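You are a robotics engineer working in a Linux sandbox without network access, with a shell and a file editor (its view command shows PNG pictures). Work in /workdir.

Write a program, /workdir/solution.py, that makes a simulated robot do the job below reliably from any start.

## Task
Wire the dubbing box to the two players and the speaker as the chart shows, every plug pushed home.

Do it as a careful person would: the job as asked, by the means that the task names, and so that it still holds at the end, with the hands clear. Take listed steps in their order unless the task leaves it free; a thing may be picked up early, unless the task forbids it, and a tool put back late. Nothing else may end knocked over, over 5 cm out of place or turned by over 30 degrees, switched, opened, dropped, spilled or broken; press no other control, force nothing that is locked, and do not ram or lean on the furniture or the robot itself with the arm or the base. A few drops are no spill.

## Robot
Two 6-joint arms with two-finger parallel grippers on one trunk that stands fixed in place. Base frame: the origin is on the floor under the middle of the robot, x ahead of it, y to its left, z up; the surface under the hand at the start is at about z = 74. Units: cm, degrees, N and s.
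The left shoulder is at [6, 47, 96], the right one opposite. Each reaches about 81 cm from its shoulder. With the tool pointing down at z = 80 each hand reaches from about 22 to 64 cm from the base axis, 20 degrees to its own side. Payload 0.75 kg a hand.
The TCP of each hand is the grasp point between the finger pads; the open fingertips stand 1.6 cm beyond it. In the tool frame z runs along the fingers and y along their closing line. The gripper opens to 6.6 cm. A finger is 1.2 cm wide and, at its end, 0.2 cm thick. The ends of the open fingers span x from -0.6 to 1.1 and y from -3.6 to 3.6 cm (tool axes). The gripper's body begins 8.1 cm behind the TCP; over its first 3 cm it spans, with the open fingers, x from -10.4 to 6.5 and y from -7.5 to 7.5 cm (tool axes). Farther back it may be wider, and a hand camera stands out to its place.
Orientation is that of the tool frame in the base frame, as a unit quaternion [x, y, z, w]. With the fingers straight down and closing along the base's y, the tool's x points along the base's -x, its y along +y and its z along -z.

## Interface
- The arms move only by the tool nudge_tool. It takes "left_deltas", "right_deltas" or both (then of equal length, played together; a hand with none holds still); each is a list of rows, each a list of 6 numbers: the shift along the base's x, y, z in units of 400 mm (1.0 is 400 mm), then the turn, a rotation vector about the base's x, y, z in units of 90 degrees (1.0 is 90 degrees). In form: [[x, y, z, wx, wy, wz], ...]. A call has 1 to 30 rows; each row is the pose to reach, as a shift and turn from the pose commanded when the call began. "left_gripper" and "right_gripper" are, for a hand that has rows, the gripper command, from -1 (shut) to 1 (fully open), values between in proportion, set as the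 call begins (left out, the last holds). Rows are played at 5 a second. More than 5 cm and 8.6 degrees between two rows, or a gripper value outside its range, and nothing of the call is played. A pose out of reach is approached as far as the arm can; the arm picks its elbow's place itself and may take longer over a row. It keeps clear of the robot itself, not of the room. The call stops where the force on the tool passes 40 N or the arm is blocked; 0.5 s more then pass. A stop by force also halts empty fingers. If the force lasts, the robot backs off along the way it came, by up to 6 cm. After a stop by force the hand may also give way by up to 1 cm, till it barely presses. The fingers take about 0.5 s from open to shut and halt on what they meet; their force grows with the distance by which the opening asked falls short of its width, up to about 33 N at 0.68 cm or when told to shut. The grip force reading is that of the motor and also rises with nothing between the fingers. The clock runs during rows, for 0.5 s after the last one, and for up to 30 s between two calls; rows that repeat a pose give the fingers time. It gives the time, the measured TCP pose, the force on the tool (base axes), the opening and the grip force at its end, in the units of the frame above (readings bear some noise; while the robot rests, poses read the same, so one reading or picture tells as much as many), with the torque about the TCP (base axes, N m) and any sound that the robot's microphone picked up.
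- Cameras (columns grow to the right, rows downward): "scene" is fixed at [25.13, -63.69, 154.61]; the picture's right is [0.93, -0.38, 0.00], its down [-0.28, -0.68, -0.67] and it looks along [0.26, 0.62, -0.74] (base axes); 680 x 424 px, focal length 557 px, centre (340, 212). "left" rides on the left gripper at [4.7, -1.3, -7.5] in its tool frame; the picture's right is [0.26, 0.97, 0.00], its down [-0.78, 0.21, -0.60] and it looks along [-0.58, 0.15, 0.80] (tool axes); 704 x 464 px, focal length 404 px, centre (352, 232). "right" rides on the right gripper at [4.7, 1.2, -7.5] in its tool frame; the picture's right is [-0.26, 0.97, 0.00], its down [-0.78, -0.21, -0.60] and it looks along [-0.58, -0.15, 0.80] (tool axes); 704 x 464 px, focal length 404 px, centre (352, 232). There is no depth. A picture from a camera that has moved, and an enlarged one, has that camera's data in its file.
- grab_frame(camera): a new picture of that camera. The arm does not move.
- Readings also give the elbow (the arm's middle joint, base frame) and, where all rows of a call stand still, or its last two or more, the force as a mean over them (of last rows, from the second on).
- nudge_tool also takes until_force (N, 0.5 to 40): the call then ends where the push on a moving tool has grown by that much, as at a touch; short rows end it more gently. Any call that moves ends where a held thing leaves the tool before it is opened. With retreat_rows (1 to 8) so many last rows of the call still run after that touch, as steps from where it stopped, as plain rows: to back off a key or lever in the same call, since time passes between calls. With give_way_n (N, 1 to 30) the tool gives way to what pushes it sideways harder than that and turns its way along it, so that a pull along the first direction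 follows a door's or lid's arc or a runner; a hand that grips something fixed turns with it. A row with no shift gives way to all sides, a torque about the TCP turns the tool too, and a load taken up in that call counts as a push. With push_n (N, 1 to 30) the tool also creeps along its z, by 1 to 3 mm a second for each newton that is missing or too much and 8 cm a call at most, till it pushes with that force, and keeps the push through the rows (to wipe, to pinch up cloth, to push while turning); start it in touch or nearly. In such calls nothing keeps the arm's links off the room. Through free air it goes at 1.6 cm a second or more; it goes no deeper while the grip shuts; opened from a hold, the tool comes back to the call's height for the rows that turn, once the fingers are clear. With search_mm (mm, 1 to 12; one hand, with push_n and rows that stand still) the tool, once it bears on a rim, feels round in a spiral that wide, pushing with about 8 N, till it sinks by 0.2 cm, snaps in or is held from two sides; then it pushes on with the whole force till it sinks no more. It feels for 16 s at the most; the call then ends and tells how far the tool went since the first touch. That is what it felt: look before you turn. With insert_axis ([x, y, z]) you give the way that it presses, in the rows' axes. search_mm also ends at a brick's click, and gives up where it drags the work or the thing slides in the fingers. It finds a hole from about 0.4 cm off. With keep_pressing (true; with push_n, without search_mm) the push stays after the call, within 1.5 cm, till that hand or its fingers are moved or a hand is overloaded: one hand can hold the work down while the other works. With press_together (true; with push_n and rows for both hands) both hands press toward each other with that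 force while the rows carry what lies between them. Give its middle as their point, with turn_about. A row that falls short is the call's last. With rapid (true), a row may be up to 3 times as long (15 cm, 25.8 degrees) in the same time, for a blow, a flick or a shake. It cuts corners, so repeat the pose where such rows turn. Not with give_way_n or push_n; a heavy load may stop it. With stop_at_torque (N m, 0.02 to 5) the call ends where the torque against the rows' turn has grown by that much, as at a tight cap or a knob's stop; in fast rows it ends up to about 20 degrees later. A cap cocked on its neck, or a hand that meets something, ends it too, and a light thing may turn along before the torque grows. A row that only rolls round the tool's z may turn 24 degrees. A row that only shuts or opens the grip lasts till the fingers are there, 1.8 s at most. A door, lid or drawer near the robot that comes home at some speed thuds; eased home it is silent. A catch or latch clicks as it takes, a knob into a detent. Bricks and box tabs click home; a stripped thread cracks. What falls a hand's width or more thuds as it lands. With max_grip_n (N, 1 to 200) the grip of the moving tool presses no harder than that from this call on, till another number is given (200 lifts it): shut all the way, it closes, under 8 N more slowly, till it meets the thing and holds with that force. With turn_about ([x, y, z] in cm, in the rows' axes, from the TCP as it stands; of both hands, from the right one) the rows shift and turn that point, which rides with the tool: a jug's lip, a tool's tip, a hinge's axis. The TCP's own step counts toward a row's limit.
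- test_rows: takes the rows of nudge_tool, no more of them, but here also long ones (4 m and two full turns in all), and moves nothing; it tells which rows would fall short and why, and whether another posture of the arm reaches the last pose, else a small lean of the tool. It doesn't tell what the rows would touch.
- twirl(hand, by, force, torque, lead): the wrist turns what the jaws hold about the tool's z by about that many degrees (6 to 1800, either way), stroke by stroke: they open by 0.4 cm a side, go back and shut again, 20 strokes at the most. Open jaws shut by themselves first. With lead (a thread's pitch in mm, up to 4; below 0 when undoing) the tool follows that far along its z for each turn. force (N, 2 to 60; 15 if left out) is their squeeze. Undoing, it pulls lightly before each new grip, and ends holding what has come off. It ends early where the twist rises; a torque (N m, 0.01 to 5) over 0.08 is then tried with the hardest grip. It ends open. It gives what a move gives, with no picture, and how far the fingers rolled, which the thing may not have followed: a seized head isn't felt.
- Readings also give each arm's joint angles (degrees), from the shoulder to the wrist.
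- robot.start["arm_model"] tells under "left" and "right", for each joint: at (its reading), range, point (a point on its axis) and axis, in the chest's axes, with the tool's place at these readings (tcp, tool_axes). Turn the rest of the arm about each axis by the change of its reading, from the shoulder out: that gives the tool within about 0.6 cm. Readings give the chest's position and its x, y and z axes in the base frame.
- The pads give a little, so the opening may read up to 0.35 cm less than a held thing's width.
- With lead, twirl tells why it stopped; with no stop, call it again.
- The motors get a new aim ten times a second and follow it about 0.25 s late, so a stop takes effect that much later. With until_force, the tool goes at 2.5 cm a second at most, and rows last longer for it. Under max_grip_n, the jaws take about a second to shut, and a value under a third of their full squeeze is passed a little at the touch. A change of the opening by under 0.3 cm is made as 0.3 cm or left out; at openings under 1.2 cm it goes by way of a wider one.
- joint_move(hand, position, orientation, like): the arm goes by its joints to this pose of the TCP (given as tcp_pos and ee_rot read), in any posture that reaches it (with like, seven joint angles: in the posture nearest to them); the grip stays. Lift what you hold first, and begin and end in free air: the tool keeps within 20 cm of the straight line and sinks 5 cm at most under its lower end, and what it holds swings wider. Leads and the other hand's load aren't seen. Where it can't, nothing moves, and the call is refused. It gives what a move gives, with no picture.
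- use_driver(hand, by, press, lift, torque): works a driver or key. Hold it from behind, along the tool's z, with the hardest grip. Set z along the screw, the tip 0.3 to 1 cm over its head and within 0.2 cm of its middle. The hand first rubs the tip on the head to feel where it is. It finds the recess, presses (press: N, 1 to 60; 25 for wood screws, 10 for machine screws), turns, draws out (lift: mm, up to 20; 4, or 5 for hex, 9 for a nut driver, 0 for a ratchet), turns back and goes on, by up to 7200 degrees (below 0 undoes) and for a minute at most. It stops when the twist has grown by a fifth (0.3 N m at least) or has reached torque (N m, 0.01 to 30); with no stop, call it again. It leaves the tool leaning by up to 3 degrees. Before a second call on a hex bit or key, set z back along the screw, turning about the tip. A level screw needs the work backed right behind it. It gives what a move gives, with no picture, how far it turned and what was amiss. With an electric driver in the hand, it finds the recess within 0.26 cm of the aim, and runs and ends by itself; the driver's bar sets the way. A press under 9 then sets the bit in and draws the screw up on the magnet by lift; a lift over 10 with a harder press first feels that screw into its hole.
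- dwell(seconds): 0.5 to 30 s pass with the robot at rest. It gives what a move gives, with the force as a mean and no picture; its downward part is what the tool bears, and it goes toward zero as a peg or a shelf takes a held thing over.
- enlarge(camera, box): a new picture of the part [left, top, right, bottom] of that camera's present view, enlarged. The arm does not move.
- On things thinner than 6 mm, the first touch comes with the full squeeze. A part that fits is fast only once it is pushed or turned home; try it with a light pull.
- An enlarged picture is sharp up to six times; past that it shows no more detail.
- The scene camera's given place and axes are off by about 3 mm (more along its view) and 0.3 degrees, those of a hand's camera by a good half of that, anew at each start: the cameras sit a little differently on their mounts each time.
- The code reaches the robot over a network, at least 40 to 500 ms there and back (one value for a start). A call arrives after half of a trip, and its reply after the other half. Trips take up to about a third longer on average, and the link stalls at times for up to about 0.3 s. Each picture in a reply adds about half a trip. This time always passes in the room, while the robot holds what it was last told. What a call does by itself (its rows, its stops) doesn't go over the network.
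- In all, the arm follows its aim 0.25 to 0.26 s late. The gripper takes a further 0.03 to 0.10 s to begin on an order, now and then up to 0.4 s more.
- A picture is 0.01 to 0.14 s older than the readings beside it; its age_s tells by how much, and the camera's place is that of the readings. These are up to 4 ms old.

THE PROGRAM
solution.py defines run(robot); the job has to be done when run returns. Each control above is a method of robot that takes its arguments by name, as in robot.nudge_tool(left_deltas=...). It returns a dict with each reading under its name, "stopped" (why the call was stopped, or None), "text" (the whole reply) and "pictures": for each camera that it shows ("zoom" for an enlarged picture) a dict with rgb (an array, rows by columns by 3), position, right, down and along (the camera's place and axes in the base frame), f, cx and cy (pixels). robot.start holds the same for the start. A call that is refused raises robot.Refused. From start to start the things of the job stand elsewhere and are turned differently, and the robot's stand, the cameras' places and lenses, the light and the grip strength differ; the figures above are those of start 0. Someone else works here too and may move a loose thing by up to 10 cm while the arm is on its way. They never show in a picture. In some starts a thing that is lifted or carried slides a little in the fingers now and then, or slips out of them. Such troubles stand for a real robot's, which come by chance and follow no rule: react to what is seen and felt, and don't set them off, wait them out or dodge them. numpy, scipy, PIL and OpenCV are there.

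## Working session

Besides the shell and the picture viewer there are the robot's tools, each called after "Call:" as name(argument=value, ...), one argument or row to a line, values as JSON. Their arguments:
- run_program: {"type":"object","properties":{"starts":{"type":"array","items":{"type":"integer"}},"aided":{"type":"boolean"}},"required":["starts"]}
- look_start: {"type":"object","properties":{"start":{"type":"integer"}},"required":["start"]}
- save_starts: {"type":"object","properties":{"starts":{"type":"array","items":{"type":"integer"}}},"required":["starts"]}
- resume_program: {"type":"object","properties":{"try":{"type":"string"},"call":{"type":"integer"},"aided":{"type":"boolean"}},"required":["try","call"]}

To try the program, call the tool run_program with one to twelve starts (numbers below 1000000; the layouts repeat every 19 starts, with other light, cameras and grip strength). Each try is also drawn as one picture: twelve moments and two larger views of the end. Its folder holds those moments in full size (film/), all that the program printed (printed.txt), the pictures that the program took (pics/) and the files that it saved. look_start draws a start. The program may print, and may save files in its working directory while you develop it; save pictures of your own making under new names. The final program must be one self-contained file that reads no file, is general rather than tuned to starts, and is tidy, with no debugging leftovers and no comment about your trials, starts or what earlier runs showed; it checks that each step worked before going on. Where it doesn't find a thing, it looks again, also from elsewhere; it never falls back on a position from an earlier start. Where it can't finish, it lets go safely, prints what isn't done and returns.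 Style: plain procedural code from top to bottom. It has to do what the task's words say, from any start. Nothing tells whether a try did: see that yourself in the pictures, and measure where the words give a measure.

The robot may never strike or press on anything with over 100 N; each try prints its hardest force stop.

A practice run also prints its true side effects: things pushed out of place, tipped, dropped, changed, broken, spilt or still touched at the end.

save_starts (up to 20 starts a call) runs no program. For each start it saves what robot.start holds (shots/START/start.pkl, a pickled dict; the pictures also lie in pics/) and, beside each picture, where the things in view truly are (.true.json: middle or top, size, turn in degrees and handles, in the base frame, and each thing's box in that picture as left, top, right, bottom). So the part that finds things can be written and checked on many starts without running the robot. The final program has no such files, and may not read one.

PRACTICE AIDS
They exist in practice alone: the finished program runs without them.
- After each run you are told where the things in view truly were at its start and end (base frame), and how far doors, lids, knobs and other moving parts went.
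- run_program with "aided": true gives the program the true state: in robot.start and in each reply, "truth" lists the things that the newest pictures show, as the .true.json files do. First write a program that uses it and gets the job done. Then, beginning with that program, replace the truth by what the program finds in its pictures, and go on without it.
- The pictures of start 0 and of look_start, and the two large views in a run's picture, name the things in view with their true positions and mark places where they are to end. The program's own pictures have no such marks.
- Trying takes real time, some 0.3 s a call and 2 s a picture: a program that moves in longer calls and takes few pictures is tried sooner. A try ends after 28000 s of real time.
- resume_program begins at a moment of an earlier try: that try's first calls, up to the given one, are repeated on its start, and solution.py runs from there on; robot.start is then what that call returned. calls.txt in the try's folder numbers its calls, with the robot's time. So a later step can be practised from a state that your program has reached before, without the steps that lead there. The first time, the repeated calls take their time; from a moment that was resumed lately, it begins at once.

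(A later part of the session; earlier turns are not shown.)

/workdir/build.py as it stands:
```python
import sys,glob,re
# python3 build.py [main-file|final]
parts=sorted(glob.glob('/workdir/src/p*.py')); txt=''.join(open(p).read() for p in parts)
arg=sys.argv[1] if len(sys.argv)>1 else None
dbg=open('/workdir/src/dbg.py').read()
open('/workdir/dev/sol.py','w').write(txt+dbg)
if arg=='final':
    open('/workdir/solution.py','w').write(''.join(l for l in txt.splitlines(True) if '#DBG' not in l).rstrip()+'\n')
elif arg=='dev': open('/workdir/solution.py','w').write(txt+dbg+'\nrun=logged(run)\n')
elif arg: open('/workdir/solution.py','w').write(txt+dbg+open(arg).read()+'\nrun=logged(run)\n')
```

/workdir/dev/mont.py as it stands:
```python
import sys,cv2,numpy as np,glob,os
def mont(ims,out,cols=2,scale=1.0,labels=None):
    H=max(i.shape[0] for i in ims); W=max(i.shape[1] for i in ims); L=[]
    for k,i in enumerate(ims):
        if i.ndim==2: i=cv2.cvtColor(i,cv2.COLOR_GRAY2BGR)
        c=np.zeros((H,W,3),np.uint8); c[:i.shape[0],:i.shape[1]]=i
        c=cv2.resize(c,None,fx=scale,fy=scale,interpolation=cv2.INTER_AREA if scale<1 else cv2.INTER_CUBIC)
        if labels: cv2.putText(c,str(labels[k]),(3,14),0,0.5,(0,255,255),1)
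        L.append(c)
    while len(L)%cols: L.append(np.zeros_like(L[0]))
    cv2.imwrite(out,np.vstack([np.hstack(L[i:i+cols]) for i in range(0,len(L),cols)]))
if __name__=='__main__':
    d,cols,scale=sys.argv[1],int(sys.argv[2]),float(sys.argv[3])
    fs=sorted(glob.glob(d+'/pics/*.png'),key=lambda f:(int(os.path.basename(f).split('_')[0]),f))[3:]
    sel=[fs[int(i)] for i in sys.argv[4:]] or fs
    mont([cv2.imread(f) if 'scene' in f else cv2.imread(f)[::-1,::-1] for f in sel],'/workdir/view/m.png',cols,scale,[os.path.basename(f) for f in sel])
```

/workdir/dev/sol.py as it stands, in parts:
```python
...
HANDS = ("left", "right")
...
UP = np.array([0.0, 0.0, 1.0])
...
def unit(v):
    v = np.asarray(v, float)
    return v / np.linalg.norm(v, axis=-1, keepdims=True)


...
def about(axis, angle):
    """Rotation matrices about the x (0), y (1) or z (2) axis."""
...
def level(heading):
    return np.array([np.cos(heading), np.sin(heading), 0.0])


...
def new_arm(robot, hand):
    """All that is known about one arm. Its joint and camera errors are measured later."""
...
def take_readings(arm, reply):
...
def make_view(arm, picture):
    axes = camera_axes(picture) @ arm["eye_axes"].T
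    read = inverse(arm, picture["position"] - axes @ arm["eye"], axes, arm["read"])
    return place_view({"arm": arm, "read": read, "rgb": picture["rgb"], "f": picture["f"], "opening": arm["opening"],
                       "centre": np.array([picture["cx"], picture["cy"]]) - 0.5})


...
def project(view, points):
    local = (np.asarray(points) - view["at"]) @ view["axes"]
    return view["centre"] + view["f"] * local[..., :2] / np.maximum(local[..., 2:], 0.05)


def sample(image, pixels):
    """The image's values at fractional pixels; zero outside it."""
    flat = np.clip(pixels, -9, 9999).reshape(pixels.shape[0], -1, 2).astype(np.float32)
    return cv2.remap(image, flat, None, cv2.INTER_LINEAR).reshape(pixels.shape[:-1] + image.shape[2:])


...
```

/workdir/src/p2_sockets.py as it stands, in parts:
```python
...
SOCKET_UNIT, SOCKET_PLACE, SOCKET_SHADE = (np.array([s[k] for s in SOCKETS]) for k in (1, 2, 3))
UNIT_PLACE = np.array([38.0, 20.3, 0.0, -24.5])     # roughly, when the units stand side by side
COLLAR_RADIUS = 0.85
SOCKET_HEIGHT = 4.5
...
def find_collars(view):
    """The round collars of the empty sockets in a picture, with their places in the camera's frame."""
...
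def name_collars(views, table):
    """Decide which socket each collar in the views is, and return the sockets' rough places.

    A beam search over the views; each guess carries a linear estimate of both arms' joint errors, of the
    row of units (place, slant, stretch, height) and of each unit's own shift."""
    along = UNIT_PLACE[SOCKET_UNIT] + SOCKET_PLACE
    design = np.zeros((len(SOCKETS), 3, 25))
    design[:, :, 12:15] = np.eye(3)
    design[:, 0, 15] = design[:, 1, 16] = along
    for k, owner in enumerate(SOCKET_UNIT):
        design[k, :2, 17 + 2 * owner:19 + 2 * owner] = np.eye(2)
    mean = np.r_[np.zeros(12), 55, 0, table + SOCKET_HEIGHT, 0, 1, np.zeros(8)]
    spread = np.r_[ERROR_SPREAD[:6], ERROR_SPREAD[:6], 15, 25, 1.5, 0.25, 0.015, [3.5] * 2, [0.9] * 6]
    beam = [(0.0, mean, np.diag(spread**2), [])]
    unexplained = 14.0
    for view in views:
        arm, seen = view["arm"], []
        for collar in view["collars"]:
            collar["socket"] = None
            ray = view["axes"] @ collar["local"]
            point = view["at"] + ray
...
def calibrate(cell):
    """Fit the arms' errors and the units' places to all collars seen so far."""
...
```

```bash
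cd /workdir; ls runs/004*; grep -v "^left_\|chest" runs/004*/dbg.txt; python3 dev/mont.py runs/004_start1 3 0.75 -11 -10 -9 -8 -7 -6 -5 -4 -3 -2 -1
```

```text
calls.txt
cell_28.pkl
cell_71.pkl
cell_90.pkl
dbg.txt
film
film.png
log.pkl
pics
printed.txt
solution.py
[0 0s] [([30.6, -21.3, 74.8], -1.0, 98), ([34.8, -22.0, 74.6], -11.0, 90)]
[28 39s] True 58 1.0 [0.81 0.7  1.2  0.74 0.92] table 73.62 [7 5 5 5 6 5 5 5 6 4 3 2] [ 56.07  25.32  17.73  56.94   6.58   0.05  56.87 -13.63  -0.16  54.95 -37.69 -14.53]
[28 39s]     [ 0.82  0.04 -0.13 -2.76 -1.95 -0.28 -0.16  0.06  0.31  0.06  0.06 -0.01]
[28 39s]     [ 0.4  -0.11  0.4  -0.87 -3.48  2.42 -0.29 -0.01  0.29 -0.08 -0.08  0.01]
[30 44s] zero [-0.02  0.04  0.02  0.75 -0.02 -0.76] [-5.57 -2.33  4.34]
[31 45s] zero [-0.01  0.01 -0.05 -0.13  0.02  0.12] [-5.08 -2.22  4.88]
[32 46s] zero [-0.05  0.06 -0.07 -0.03  0.03 -0.01] [-4.94 -1.99  4.  ]
[33 49s] dwell [-0.05  0.02 -0.12 -0.36  0.06  0.34] [-4.45 -1.7   4.05]
[34 53s] dwell [-0.01  0.02 -0.08 -0.18 -0.02  0.29] [-3.64 -1.34  3.6 ]
[35 54s] step 0.15 [ 0.06 -0.03 -0.01  0.22  0.3  -0.17] [ 0.39  0.36  0.58 -0.16  0.22 -0.1 ]
[36 55s] step 0.3 [ 0.06 -0.02  0.    0.65  0.17 -0.02] [-0.55  0.54 -0.86  0.1  -0.2   0.03]
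[37 56s] step 0.45 [ 0.39 -0.02  0.1   1.3   0.05 -0.5 ] [-0.04  0.6  -1.16  0.1  -0.13 -0.01]
[38 57s] step 0.6 [ 0.42 -0.05  0.05  1.13  0.38 -0.06] [-0.59  0.23 -1.41  0.16 -0.51  0.02]
[39 58s] step 0.75 [ 0.62 -0.04  0.3   2.28  0.41 -1.  ] [-0.4   0.44 -1.89  0.24 -0.38  0.04]
[40 58s] step 0.9 [ 0.85 -0.02  0.46  2.32  0.32 -0.62] [-0.44 -0.83 -0.77 -0.09 -0.52 -0.15]
[41 59s] step 1.05 [1.02 0.02 0.59 1.35 0.84 0.41] [-0.43 -1.28 -0.15 -0.03 -0.46 -0.03]
[42 60s] step 1.2 [ 1.15  0.04  0.85  2.89  0.72 -0.66] [-0.36 -0.99 -1.23  0.14 -0.58  0.01]
[43 61s] step 1.35 [ 1.32  0.05  0.95  2.83  0.94 -0.49] [-0.73 -1.82 -0.67  0.04 -0.74 -0.02]
[44 62s] step 1.5 [ 1.46  0.08  1.15  3.81  1.   -0.69] [-0.66 -1.33 -1.48  0.2  -0.78  0.06]
[45 63s] step 1.35 [1.45 0.05 1.17 2.74 0.9  0.16] [-0.55 -1.67 -0.23 -0.02 -0.43 -0.03]
[46 64s] step 1.2 [1.49 0.05 1.1  1.48 0.81 1.03] [ 0.18 -1.63  1.   -0.17 -0.03 -0.06]
[47 65s] step 1.05 [1.53 0.11 1.11 1.21 0.53 1.11] [-0.29 -0.8  -0.14  0.   -0.19  0.01]
[48 66s] step 0.9 [ 1.37  0.08  1.12  2.2   0.59 -0.22] [ 0.76 -0.6   0.37  0.08  0.26  0.11]
[49 67s] step 0.75 [ 1.12  0.07  1.08  2.74  0.58 -1.23] [ 0.25 -0.14  0.54 -0.06  0.24  0.  ]
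[50 68s] step 0.6 [ 0.95  0.07  1.06  3.15  0.49 -1.71] [ 0.61 -0.35  0.97 -0.03  0.32  0.07]
[51 69s] step 0.45 [ 0.88  0.1   0.61  1.16  0.44 -0.29] [0.65 1.09 0.45 0.01 0.57 0.05]
[52 70s] step 0.3 [ 0.66  0.07  0.6   1.57  0.29 -1.08] [ 0.65  0.31  1.63 -0.09  0.71  0.07]
[53 71s] step 0.15 [ 0.58  0.07  0.4   0.73 -0.02 -0.54] [ 1.28  0.71  1.65 -0.21  0.94 -0.07]
[54 72s] step -0.0 [ 0.37 -0.05  0.37  1.26 -0.11 -0.95] [ 1.38  0.82  1.51 -0.06  0.85  0.06]
[55 72s] step -0.15 [ 0.23 -0.39  0.03  1.19 -0.03 -1.47] [ 0.52  0.71  1.64 -0.14  0.67  0.02]
[56 73s] step -0.3 [ 0.13 -0.51 -0.02  1.77 -0.64 -2.24] [0.48 1.55 0.44 0.01 0.52 0.04]
[57 74s] step -0.45 [-0.16 -0.78 -0.37  1.42 -0.55 -2.27] [ 0.51  0.41  1.73 -0.12  0.52  0.05]
[58 75s] step -0.6 [-0.29 -0.93 -0.67 -0.15 -0.37 -1.16] [ 1.13  0.95  1.4  -0.12  0.74 -0.01]
[59 76s] step -0.45 [-0.38 -0.96 -0.69 -0.37 -0.23 -1.  ] [ 0.23  0.07  1.16 -0.15  0.34 -0.03]
[60 77s] step -0.3 [-0.43 -0.92 -0.6   0.05 -0.41 -1.16] [-0.09 -0.29  0.73 -0.25  0.13 -0.16]
[61 78s] step -0.15 [-0.25 -0.93 -0.64 -0.47 -0.31 -0.08] [-0.1  -0.94  0.58 -0.11 -0.14 -0.05]
[62 79s] step -0.0 [-0.   -0.89 -0.63 -0.5  -0.35  0.31] [-0.21 -0.73 -0.34 -0.01 -0.21 -0.04]
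[63 80s] step 0.15 [ 0.02 -0.91 -0.62  0.47 -0.   -0.24] [-0.38 -0.55 -1.32  0.15 -0.51  0.03]
[64 81s] step 0.3 [ 0.31 -0.95 -0.55  0.68  0.06 -0.26] [-0.61 -0.08 -1.74  0.1  -0.66 -0.06]
[65 82s] step 0.45 [ 0.49 -0.87 -0.3   0.37 -0.12  0.48] [-0.57 -0.86 -1.68  0.1  -0.65 -0.06]
[66 83s] step 0.6 [ 0.49 -0.88  0.01  1.41  0.49 -0.36] [-0.51 -2.28 -0.19 -0.03 -0.54 -0.03]
[67 84s] step 0.75 [ 0.59 -0.58  0.21  0.78  0.39  0.33] [-0.31 -2.36 -0.49  0.   -0.48 -0.04]
[68 84s] step 0.9 [ 0.72 -0.45  0.42  1.33  0.48  0.32] [ 0.04 -1.82 -0.99  0.04 -0.51 -0.06]
[77 96s] err [0.1  0.08 0.35] [-2.  -2.3 13.6]
[78 97s] err [0.11 0.05 0.36] [-3.3 -5.4 21.9]
[79 98s] err [0.13 0.04 0.36] [-6.3 -9.8 27.6]
[81 100s] clock: 99.7
right_tcp_pos: [33.53, -21.64, 76.16]
right_ee_rot: [-0.632, 0.739, 0.165, 0.163]
right_force: [-1.2, -0.5, 0.8]
right_mean force: [-7.6, -9.01, 28.49]
right_torque: [-0.01, -0.12, -0.03]
right_opening: 2.39
right_grasp_force: 0.0
right_joint angles: [31.3, 24.7, 0.0, 128.5, 65.1, 24.0, -109.8]
right_elbow: [21.3, -37.7, 120.8]
right joints allow a turn about the tool's z of: [280.0, -60.0]
stops so far: 1, the hardest at 54 N
stopped in row 1 (right hand): the force on the tool passed its limit at 54 N (the readings are from after the stop); the commanded pose is now the measured one
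[81 100s] [([30.6, -21.3, 74.9], -1.0, 99), ([33.3, -21.6, 74.6], -10.0, 90)]
[84 101s] [([30.6, -21.3, 74.9], -1.0, 99), ([33.3, -21.6, 74.6], -10.0, 90)] [ 34.03 -22.71  80.62]
[87 105s] [([30.6, -21.3, 74.9], -1.0, 99), ([33.3, -21.6, 74.6], -10.0, 90)] [ 49.   -23.    80.83]
[90 107s] [([30.6, -21.3, 74.9], -1.0, 99), ([33.3, -21.6, 74.6], -10.0, 90)] [ 52.56 -24.    78.92] [ 56.84 -23.63  78.12]
```

View /workdir/view/m.png

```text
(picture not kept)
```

```bash
cd /workdir
cd dev; cat > ld.py <<'E'
from sol import *
from mont import mont
import glob
class Rb: pass
def load(run,cellname=None):
    d=glob.glob('/workdir/runs/'+run)[0]
    st,log=pickle.load(open(d+'/log.pkl','rb'))
    cs=sorted(glob.glob(d+'/cell_*.pkl'),key=lambda f:int(f.split('_')[-1][:-4]))
    cell=pickle.load(open('/workdir/runs/'+cellname if cellname else cs[-1],'rb')); V={}
    for n,name,kw,e in log:
        if name=='keep': continue
        if 'left_tcp_pos' in e or 'right_tcp_pos' in e:
            for a in cell['arms'].values():
                if a['hand']+'_tcp_pos' in e: take_readings(a,e)
        if e['pictures'] and kw['camera']!='scene':
            p=dict(list(e['pictures'].values())[0]); jpg=p['rgb']
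            v=make_view(cell['arms'][kw['camera']],p); v['jpg']=jpg; v['truth']=e.get('truth'); v['n']=n; V[n]=Lazy(v); del V[n]['rgb']
    return cell,V,log
class Lazy(dict):
    def __missing__(s,k):
        if k=='rgb': return np.ascontiguousarray(cv2.imdecode(s['jpg'],1)[:,:,::-1])
        raise KeyError(k)
E
cat > t7.py <<'E'
from ld import *
cell,V,log=load('004_start1'); print(list(V))
v=V[71]; c=np.array([34.3,-21.8,74.3]); a=level(np.radians(79)); b=np.cross(UP,a)
s,t=np.meshgrid(np.arange(-400,400)/100,np.arange(-150,150)/100)
im=sample(v['rgb'],project(v,c+s[...,None]*a+t[...,None]*b))[:,:,::-1].copy()
for k in range(0,800,50): cv2.line(im,(k,0),(k,20 if k%100 else 40),(0,0,255))
print(unit(c-v['at'])@np.array([a,b,UP]).T)
im2=V[70]['rgb'][:,:,::-1].copy(); im3=V[73]['rgb'][:,:,::-1].copy()
for v,i in((V[70],im2),(V[73],im3)):
    print(v['opening'])
    for x in(-.6,0,.6):
        for y in(-1,1):
            for z in (0,1.6): cv2.circle(i,tuple(project(v,v['tool'][0]+v['tool'][1]@[x,y*v['opening']/2,z]).round().astype(int)),2,(0,0,255) if z else (0,255,0),-1)
mont([im,im2,im3],'/workdir/view/m.png',2)
E
python3 t7.py
```

```text
[4, 6, 8, 10, 12, 14, 17, 19, 21, 23, 25, 27, 70, 71, 73, 76, 80, 82, 84, 86, 87, 89]
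[-0.07 -0.16 -0.98]
6.6
3.01
```

View /workdir/view/m.png

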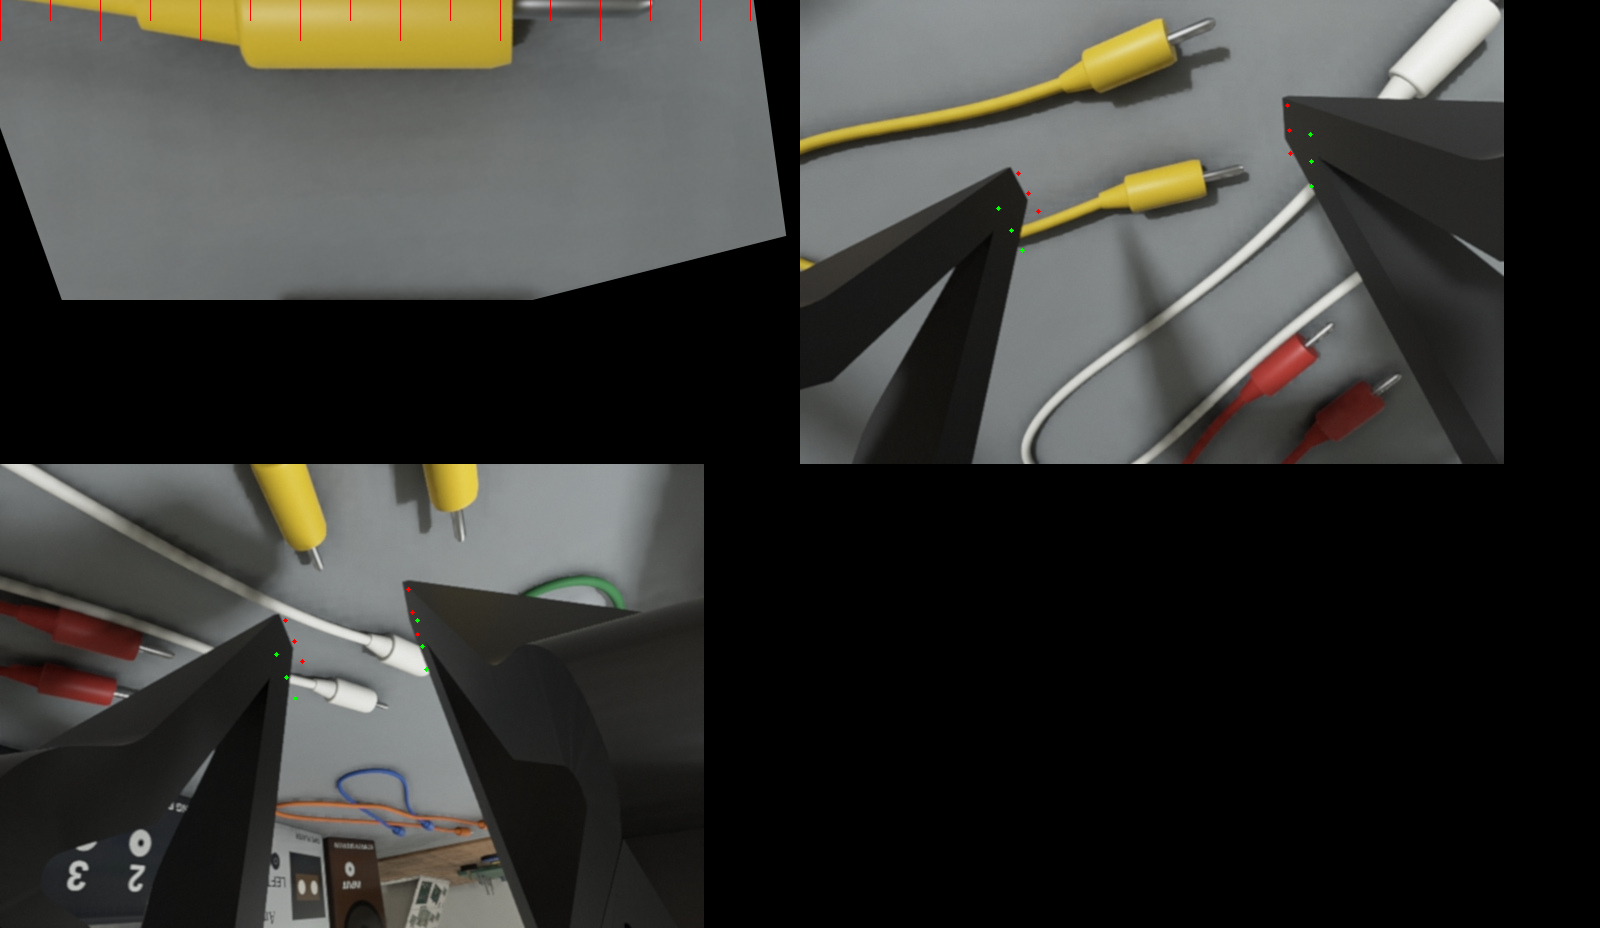

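```bash
cd /workdir
cd dev; cat > t8.py <<'E'
import json,pickle,numpy as np,cv2
np.set_printoptions(precision=2,suppress=True,linewidth=200)
H0=dict(red=0,orange=24,yellow=48,green=130,blue=218); R={k:[] for k in list(H0)+['white']}
for s in range(20):
    d=pickle.load(open(f'../shots/{s}/start.pkl','rb'))
    for c in ['left','right']:
        im=d['pictures'][c]['rgb'].astype(np.float32); px=im[:200].reshape(-1,3); px=px[(px.min(1)>50)&(px.min(1)>0.7*px.max(1))]
        w=np.median(px/px.mean(1,keepdims=True),0); tb=np.median(px.mean(1))
        hsv=cv2.cvtColor(im/w/255,cv2.COLOR_RGB2HSV)
        nz=(im-cv2.GaussianBlur(im,(0,0),2))[:150]
        print(s,c[0],w,int(tb),'nz %.1f'%(1.48*np.median(abs(nz))),end=' | ' if c=='left' else '\n')
        for t in json.load(open(f'../shots/{s}/pics/000_{c}.true.json'))['things']:
            if 'plug' in t['name'] and 'box' in t:
                b=t['box']; k=t['name'].split()[0]; p=hsv[b[1]:b[3],b[0]:b[2]].reshape(-1,3)
                if len(p)<200: continue
                if k=='white':
                    p=p[p[:,2]>np.percentile(p[:,2],85)]
                    if len(p): R[k].append([np.median(p[:,1]),np.median(p[:,2])*255/tb,np.median(p[:,2])])
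                else:
                    dh=(p[:,0]-H0[k]+180)%360-180; m=(abs(dh)<(14 if H0[k]<60 else 35))&(p[:,1]>0.35)
                    if m.sum()>80: R[k].append([np.median(dh[m])+H0[k],np.median(p[m,1]),np.median(p[m,2]),dh[m].std()])
for k,v in R.items(): print(k,len(v),np.min(v,0),np.median(v,0),np.max(v,0)) if v else 0
E
python3 t8.py
```

```text
0 l [1.01 1.02 0.97] 118 nz 1.8 | 0 r [1.01 1.02 0.97] 144 nz 0.8
1 l [0.99 1.   1.01] 134 nz 0.9 | 1 r [0.98 1.01 1.01] 151 nz 0.9
2 l [1.04 1.02 0.94] 146 nz 2.5 | 2 r [1.03 1.02 0.96] 134 nz 1.3
3 l [1.05 0.99 0.96] 127 nz 1.2 | 3 r [0.98 1.   1.02] 145 nz 2.0
4 l [1.03 1.02 0.95] 129 nz 1.9 | 4 r [1.07 1.01 0.92] 127 nz 1.4
5 l [0.99 1.01 0.99] 108 nz 2.8 | 5 r [0.98 1.03 0.99] 124 nz 1.0
6 l [0.99 1.02 0.98] 144 nz 1.7 | 6 r [1.01 1.02 0.97] 146 nz 2.0
7 l [1.03 1.01 0.96] 144 nz 2.7 | 7 r [1.04 1.02 0.94] 164 nz 1.2
8 l [1.06 1.01 0.93] 115 nz 2.5 | 8 r [1.05 1.01 0.94] 122 nz 2.3
9 l [1.04 1.02 0.94] 119 nz 1.8 | 9 r [1.04 1.02 0.94] 128 nz 2.1
10 l [1.01 1.02 0.97] 123 nz 1.6 | 10 r [1.03 1.02 0.96] 142 nz 0.9
11 l [1.02 1.01 0.97] 157 nz 1.3 | 11 r [1.02 1.02 0.97] 181 nz 1.5
12 l [1.04 1.01 0.95] 148 nz 1.0 | 12 r [1.01 1.02 0.98] 178 nz 1.9
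13 l [0.98 1.04 0.98] 120 nz 1.0 | 13 r [1.   1.03 0.97] 128 nz 0.9
14 l [1.01 1.01 0.98] 129 nz 2.3 | 14 r [1.03 1.01 0.96] 104 nz 2.5
15 l [1.   1.02 0.98] 173 nz 2.3 | 15 r [0.99 1.02 0.99] 140 nz 2.8
16 l [0.98 1.01 1.01] 135 nz 1.3 | 16 r [0.97 1.01 1.01] 153 nz 3.0
17 l [1.   1.02 0.98] 142 nz 1.5 | 17 r [1.   1.01 0.99] 120 nz 1.4
18 l [1.01 1.02 0.97] 121 nz 1.7 | 18 r [1.02 1.02 0.96] 169 nz 1.8
19 l [1.03 1.03 0.94] 141 nz 1.4 | 19 r [1.04 1.02 0.94] 127 nz 1.9
red 43 [2.84 0.59 0.28 0.73] [3.53 0.65 0.61 1.18] [4.76 0.69 0.84 2.27]
orange 1 [23.98  0.74  0.64  2.17] [23.98  0.74  0.64  2.17] [23.98  0.74  0.64  2.17]
yellow 34 [45.6   0.54  0.57  0.66] [46.51  0.67  0.8   1.61] [52.45  0.74  0.98  6.43]
green 17 [124.04   0.41   0.28   1.9 ] [126.7    0.42   0.42   2.79] [130.09   0.44   0.53   6.01]
blue 36 [220.82   0.56   0.42   0.76] [221.48   0.59   0.54   1.14] [222.19   0.61   0.75   2.79]
white 21 [0.01 1.46 0.83] [0.04 1.74 0.97] [0.09 1.81 1.05]
```

```bash
cd /workdir; cat > src/p3_plugs.py <<'E'

# ---------------------------------------------------------------- seeing plugs

HUES = {"red": (3.5, 0.65), "orange": (24, 0.74), "yellow": (47, 0.67), "green": (127, 0.42), "blue": (221, 0.59)}
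COLOURS = list(HUES) + ["white"]

# A plug along its axis, from its middle (cm): sleeve, body, pin.
SLEEVE_END, BODY_REAR, BODY_FRONT, PIN_TIP = -2.5, -1.5, 1.1, 2.5
BODY_RADIUS, CORD_RADIUS = 0.65, 0.2


def white_balance(views):
    """A camera's colour cast, taken from the grey surfaces that it has seen."""
    pixels = np.concatenate([view["rgb"][:200:4, ::4].reshape(-1, 3) for view in views]).astype(np.float32)
    pixels = pixels[(pixels.min(1) > 40) & (pixels.min(1) > 0.7 * pixels.max(1))]
    return np.median(pixels / pixels.mean(1, keepdims=True), 0)


def colour_signal(view, colour):
    """How much of a lead's colour each pixel holds, and the pixel's brightness."""
    rgb = cv2.GaussianBlur(view["rgb"].astype(np.float32), (0, 0), 0.9) / view["arm"]["cast"]
    grey = rgb.mean(2)
    if colour == "white":
        return np.maximum(2 * rgb.min(2) - grey, 0), grey
    pure = cv2.cvtColor(np.float32([[[*HUES[colour], 1]]]), cv2.COLOR_HSV2RGB)[0, 0]
    tint = pure / pure.mean() - 1
    amount = rgb @ (tint / (tint @ tint))
    stray = np.abs(rgb @ (np.cross(tint, unit(np.ones(3))) / (tint @ tint)).astype(np.float32))
    allowed = (0.6 if colour in ("green", "blue") else 0.18) * np.abs(amount) + 2
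    return np.maximum(amount, 0) * np.clip(2.5 - 2 * stray / allowed, 0, 1), grey


def colour_share(view, colour, signal, grey, scale):
    """From 0 to 1, how surely each pixel shows the lead, at a scale of so many pixels to the cm."""
    if colour != "white":
        return np.clip((signal / (grey + 6) - 0.3) / 0.35, 0, 1)
    width = int(2.0 * scale) | 1
    ground = cv2.morphologyEx(grey, cv2.MORPH_OPEN, np.ones((width, width), np.uint8))
    return np.clip((signal / (ground + 4) - 1.05) / 0.25, 0, 1) * (signal > 0.75 * grey)


def pixel_rays(view, pixels):
    rays = np.concatenate([(pixels - view["centre"]) / view["f"], np.ones(pixels.shape[:-1] + (1,))], -1)
    return rays @ view["axes"].T


def plug_outline(middle, axis, eye):
    """Points on a plug's outline as seen from the eye, with tangents, outward directions and which are in sight."""
    ahead = (eye - middle) @ axis
    near = eye - middle - ahead * axis
    height = max(np.linalg.norm(near), 1.0)
    near = unit(near)
    side = np.cross(axis, near)
    rows = []
    for sign in (1, -1):
        rows += [(s, BODY_RADIUS, sign * np.arccos(BODY_RADIUS / height), 0, 0) for s in np.linspace(-1.3, 0.85, 12)]
        graze = np.arccos(np.clip((0.42 + 0.15 * (ahead - BODY_REAR)) / height, -0.9, 0.9))
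        rows += [(s, 0.42 + 0.15 * (s - BODY_REAR), sign * graze, 0.15, 0) for s in np.linspace(-2.42, -1.7, 5)]
        rows += [(BODY_FRONT, 0.6, sign * (a if ahead < BODY_FRONT else np.pi - a), 0, 1)
                 for a in np.linspace(0.1, 1.1, 6)]
        rows += [(-1.46, 0.62, sign * (a if ahead > BODY_REAR else np.pi - a), 0, -1) for a in (0.9, 1.05, 1.2)]
    s, radius, angle, slope, end = np.array(rows).T[..., None]
    spoke = np.cos(angle) * near + np.sin(angle) * side
    tangents = np.where(end == 0, axis + slope * spoke, np.cross(axis, spoke))
    hidden = (slope > 0) & (s > BODY_REAR - 0.1 - 0.5 * abs(ahead - BODY_REAR) / height)
    return middle + s * axis + radius * spoke, tangents, np.where(end == 0, spoke, end * axis), ~hidden[:, 0]


def outline_edges(view, signal, colour, middle, axis, reach):
    """Search up to reach cm across the expected outline for the plug's true edge."""
    points, tangents, outward, usable = plug_outline(middle, axis, view["at"])
    pixels = project(view, points)
    normals = unit((project(view, points + 0.01 * tangents) - pixels) @ [[0, 1], [-1, 0]] + 1e-12)
    normals *= np.sign(np.sum(normals * (project(view, points + 0.01 * outward) - pixels), 1, keepdims=True) + 1e-12)
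    scale = view["f"] / max((middle - view["at"]) @ view["axes"][:, 2], 1.0)
    half = max(1.5, 0.035 * scale)
    steps = np.arange(-np.ceil(2 * reach * scale) - 2, np.ceil(2 * reach * scale) + 3) / 2
    inside, outside = (sample(signal, pixels[:, None] + (steps + d)[:, None] * normals[:, None]) for d in (-half, half))
    fall = (inside - outside) / (np.percentile(inside, 80, axis=1, keepdims=True) + 6)
    strength = fall if colour == "white" else fall * np.clip(1.4 - outside / (inside + 1e-3), 0, 1)
    best = np.argmax(strength * (1 - 0.3 * (steps / steps[-1]) ** 2), 1)
    peak = fall[np.arange(len(best)), best]
    weight = np.maximum(fall - 0.5 * peak[:, None], 0) * (np.abs(steps - steps[best, None]) < 2 * half) + 1e-9
    found = pixels + (weight @ steps / weight.sum(1))[:, None] * normals
    usable &= np.all((pixels > 4) & (pixels < np.array(signal.shape[::-1]) - 5), 1)
    if view["opening"] < 1.7:
        x, y, z = ((points - view["tool"][0]) @ view["tool"][1]).T
        covered = (x < 1.0) & ((x > -0.55) | (y * view["arm"]["eye"][1] > 0))
        usable &= ~(covered & (np.abs(y) > view["opening"] / 2 - 0.15) & (z < 3.5))
    return found, normals, usable, peak > (0.07 if colour == "white" else 0.2), scale


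def fit_plug(sights, colour, middle, axis, prior, reaches=(0.3, 0.2, 0.12, 0.08)):
    """Fit a plug's pose to its outline in (view, signal) pairs; prior(middle, axis) gives further misfits."""
    for reach in reaches:
        edges = [outline_edges(view, signal, colour, middle, axis, reach) for view, signal in sights]
        across = np.linalg.svd(axis[None])[2][1:]

        def misfit(x):
            moved, turned = middle + x[:3], unit(axis + x[3:] @ across)
            parts = []
            for (view, _), (found, normals, usable, strong, scale) in zip(sights, edges):
                off = np.sum((project(view, plug_outline(moved, turned, view["at"])[0]) - found) * normals, 1)
                parts.append(off[usable & strong] / (0.5 + 0.012 * scale))
            return np.concatenate(parts), np.asarray(prior(moved, turned), float)

        x = np.zeros(5)
        off, belief = misfit(x)
        start = np.r_[off, belief]
        slopes = np.array([np.concatenate(misfit(1e-4 * e)) - start for e in np.eye(5)]).T / 1e-4
        for width in (8, 4, 2.5, 2, 2):
            now = start + slopes @ x
            weight = np.r_[1 / (1 + (now[:len(off)] / width) ** 2) ** 2, np.ones(len(belief))]
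            firmness = (slopes.T * weight) @ slopes + np.diag([4, 4, 4, 10, 10])
            x = -np.linalg.solve(firmness, (slopes.T * weight) @ start)
        off = misfit(x)[0]
        middle, axis = middle + x[:3], unit(axis + x[3:] @ across)
    in_sight = sum(e[2].sum() for e in edges)
    return {"colour": colour, "middle": middle, "axis": axis, "match": np.sum(np.abs(off) < 2.2) / max(in_sight, 25)}


def lying_pattern(view, spots, headings):
    """Pixels that should, and should not, show the lead if a plug lay at these spots with these headings."""
    axis = np.stack([np.cos(headings), np.sin(headings), 0 * headings], -1)
    sight = unit(view["at"] - spots)
    side = unit(np.cross(axis, sight))
    slant = np.abs(np.sum(axis * sight, -1))
    rim = BODY_RADIUS * slant / np.sqrt(1 - slant**2)
    marks = [(s, t, 0, 1.0) for s in (-1.25, -0.55, 0.15, 0.85) for t in (-0.45, 0, 0.45)]
    marks += [(-1.9, 0, 0, 1.5), (-2.35, 0, 0, 1.5), (-2.9, 0, 0, 1.5)]
    marks += [(s, t, 0, -0.8) for s in (-1.25, -0.55, 0.15, 0.85) for t in (-0.9, 0.9)]
    marks += [(1.35, t, 1, -1.5) for t in (-0.4, 0, 0.4)] + [(-1.95, t, -0.6, -1.5) for t in (-0.58, 0.58)]
    s, t, extra, weight = np.array(marks).T
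    points = spots[:, None] + (s + extra * rim[:, None])[..., None] * axis[:, None] + t[:, None] * side[:, None]
    return project(view, points), weight / weight[weight > 0].sum()


def lying_prior(cell):
    return lambda middle, axis: [(middle[2] - cell["table"] - BODY_RADIUS - 0.05) / 0.15, axis[2] / 0.06]


def find_lying(cell, view, colour):
    """The plugs of one colour that lie on the table in a picture, the surest first."""
    signal, grey = colour_signal(view, colour)
    height = view["at"][2] - cell["table"] - BODY_RADIUS
    share = colour_share(view, colour, signal, grey, view["f"] / max(height, 7.0))
    thick = cv2.distanceTransform(cv2.medianBlur((share > 0.5).astype(np.uint8), 3), cv2.DIST_L2, 5)
    rows, columns = np.nonzero((thick > 2) & (thick >= cv2.dilate(thick, np.ones((5, 5)))))
    rays = pixel_rays(view, np.stack([columns, rows], 1))
    depth = height / np.maximum(-rays[:, 2], 1e-3)
    radius = thick[rows, columns] * depth / view["f"]
    spots = view["at"] + depth[:, None] * rays
    likely = (radius > 0.34) & (radius < 1.4) & (unit(rays)[:, 2] < -0.3) & (clearance(cell, spots) > 0)
    grid = np.meshgrid(np.radians(np.arange(0, 360, 10)), np.linspace(-1, 1.25, 10), [-0.25, 0, 0.25])
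    headings, along, aside = (g.ravel() for g in grid)
    shifts = (about(2, headings) @ np.stack([along, aside, 0 * along], 1)[..., None])[..., 0]
    tried, guesses = [], []
    for spot in spots[likely][np.argsort(np.abs(radius[likely] - BODY_RADIUS))]:
        if len(tried) < 60 and all(np.linalg.norm(spot - other) > 0.7 for other in tried):
            tried.append(spot)
            pixels, weight = lying_pattern(view, spot + shifts, headings)
            scores = sample(share, pixels) @ weight
            best = np.argmax(scores)
            guesses.append((scores[best], spot + shifts[best], level(headings[best])))
    plugs = []
    for score, middle, axis in sorted(guesses, key=lambda guess: -guess[0])[:10]:
        if score > 0.5 and all(np.linalg.norm(middle - plug["middle"]) > 1.1 for plug in plugs):
            plug = fit_plug([(view, signal)], colour, middle, axis, lying_prior(cell))
            plug["score"] = score
            plug["range"] = np.linalg.norm(plug["middle"] - view["at"])
            if plug["match"] > 0.45:
                plugs.append(plug)
    return sorted(plugs, key=lambda plug: -plug["match"] - plug["score"])

E
cat >> src/p2_sockets.py <<'E'

def clearance(cell, points):
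    """How far in front of the nearest panel the points are; negative behind the panels."""
    offset = np.asarray(points)[..., None, :2] - cell["units"][:, :2]
    cos, sin = np.cos(cell["units"][:, 2]), np.sin(cell["units"][:, 2])
    before = -offset[..., 0] * cos - offset[..., 1] * sin
    along = offset[..., 1] * cos - offset[..., 0] * sin
    beside = np.maximum(np.maximum(along - UNIT_LEFT, UNIT_RIGHT - along), 0)
    return np.where(beside > 0, np.hypot(np.maximum(before, 0), beside), before).min(-1)

E
python3 - <<'E'
p='/workdir/src/p2_sockets.py'; s=open(p).read()
s=s.replace("COLLAR_RADIUS = 0.85","""UNIT_LEFT = np.array([6.5, 14.0, 13.0, 9.5])        # the panels' ends, from the middle of their sockets
UNIT_RIGHT = np.array([-3.5, -6.0, -13.0, -20.5])
UNIT_HEIGHT = np.array([17.0, 12.0, 9.0, 11.0])
COLLAR_RADIUS = 0.85""")
s=s.replace("3, 25)","3, 29)").replace("""= np.eye(2)
""","""= np.eye(2)
        design[k, 0, 25 + owner] = SOCKET_PLACE[k]
""").replace("np.zeros(8)]","np.zeros(12)]").replace("[3.5] * 2, [0.9] * 6]","[3.5] * 2, [2.0, 1.0] * 3, [0.2] * 4]").replace("each unit's own shift","each unit's own shift and turn")
open(p,'w').write(s)
E
python3 build.py; cd dev; cat > t9.py <<'E'
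from ld import *
import collections
bad=[]
for s in (0,6,8):
    L=pickle.load(open(f'/workdir/runs/003_start{s}/log.pkl','rb')); rb=Rb(); rb.start=L['start']
    cell={'arms':{h:new_arm(rb,h) for h in HANDS},'table':74.,'views':[]}; T={}
    for e in L['log']:
        if e['kind']!='grab': continue
        arm=cell['arms'][e['cam']]; take_readings(arm,e['r']); v=make_view(arm,e['pics'][e['cam']]); v['collars']=find_collars(v); cell['views'].append(v)
        for t in e['r']['truth']:
            if 'plug' in t['name']: T[(t['name'].split()[0],tuple(t['centre']))]=t['yaw']
    calibrate(cell)
    for a in cell['arms'].values(): a['cast']=white_balance([v for v in cell['views'] if v['arm'] is a])
    if s==0:
        ims=[]
        for u,vi in((0,43),(1,41),(1,42),(2,16),(3,19),(3,23)):
            v=cell['views'][vi]; x,y,h=cell['units'][u]; a,z=np.meshgrid(np.arange(16,-24,-.05),np.arange(14,-6,-.05))
            im=sample(v['rgb'],project(v,np.array([x,y,cell['sockets'][0,2]])+a[...,None]*level(h+np.pi/2)+z[...,None]*UP))[:,:,::-1].copy()
            for k in range(0,800,40): im[::4,k]=(0,0,255) if k!=320 else (0,255,0)
            for k in range(0,400,40): im[k,::4]=(0,0,255) if k!=280 else (0,255,0)
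            ims.append(im)
        mont(ims,'/workdir/view/m2.png',2,0.9)
    t0=time.time(); st=collections.defaultdict(list)
    for v in cell['views'][::2]:
        for c in COLOURS:
            for p in find_lying(cell,v,c):
                d=min([(np.linalg.norm(p['middle']-k[1]),k) for k in T if k[0]==c]+[(99,None)],key=lambda x:x[0])
                ok=d[0]<2 and p['axis'][1]>0.5
                st[c,bool(ok)].append([p['match'],p['score']])
                if not ok:
                    im=v['rgb'][:,:,::-1].copy()
                    for u in project(v,plug_outline(p['middle'],p['axis'],v['at'])[0]): cv2.circle(im,tuple(u.round().astype(int)),1,(255,0,255),-1)
                    bad.append((cv2.getRectSubPix(im,(150,150),tuple(project(v,p['middle']))),'%s %.2f %.2f'%(c[0],p['match'],p['score'])))
    print(s,time.time()-t0,{k:(len(x),np.percentile(x,[10,50,90],axis=0).T.round(2).tolist()) for k,x in st.items() if k[1]})
print(len(bad)); mont([b[0] for b in bad[:40]],'/workdir/view/m.png',10,1,[b[1] for b in bad])
E
python3 t9.py
```

```text
0 9.170469522476196 {('red', True): (15, [[0.93, 1.0, 1.0], [0.99, 0.99, 1.0]]), ('yellow', True): (33, [[0.82, 1.0, 1.0], [0.88, 0.99, 1.0]]), ('white', True): (9, [[0.99, 1.0, 1.0], [0.91, 0.94, 0.97]]), ('green', True): (10, [[0.99, 1.0, 1.0], [0.69, 1.0, 1.0]]), ('blue', True): (18, [[0.6, 1.0, 1.0], [0.71, 0.99, 1.0]])}
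6 8.781049966812134 {('red', True): (22, [[0.96, 1.0, 1.0], [0.96, 1.0, 1.0]]), ('yellow', True): (12, [[0.95, 1.0, 1.0], [0.89, 0.99, 1.0]]), ('white', True): (3, [[0.86, 0.9, 0.98], [0.93, 0.97, 0.97]]), ('green', True): (7, [[0.96, 1.0, 1.0], [0.78, 0.99, 1.0]]), ('blue', True): (22, [[1.0, 1.0, 1.0], [0.97, 0.99, 1.0]])}
8 7.824201583862305 {('red', True): (16, [[0.93, 1.0, 1.0], [0.92, 0.99, 1.0]]), ('yellow', True): (3, [[0.54, 0.6, 0.87], [0.64, 0.77, 0.95]]), ('white', True): (5, [[0.84, 1.0, 1.0], [0.74, 0.87, 0.91]]), ('green', True): (7, [[0.77, 1.0, 1.0], [0.67, 0.89, 1.0]]), ('blue', True): (20, [[1.0, 1.0, 1.0], [0.99, 1.0, 1.0]])}
551
```

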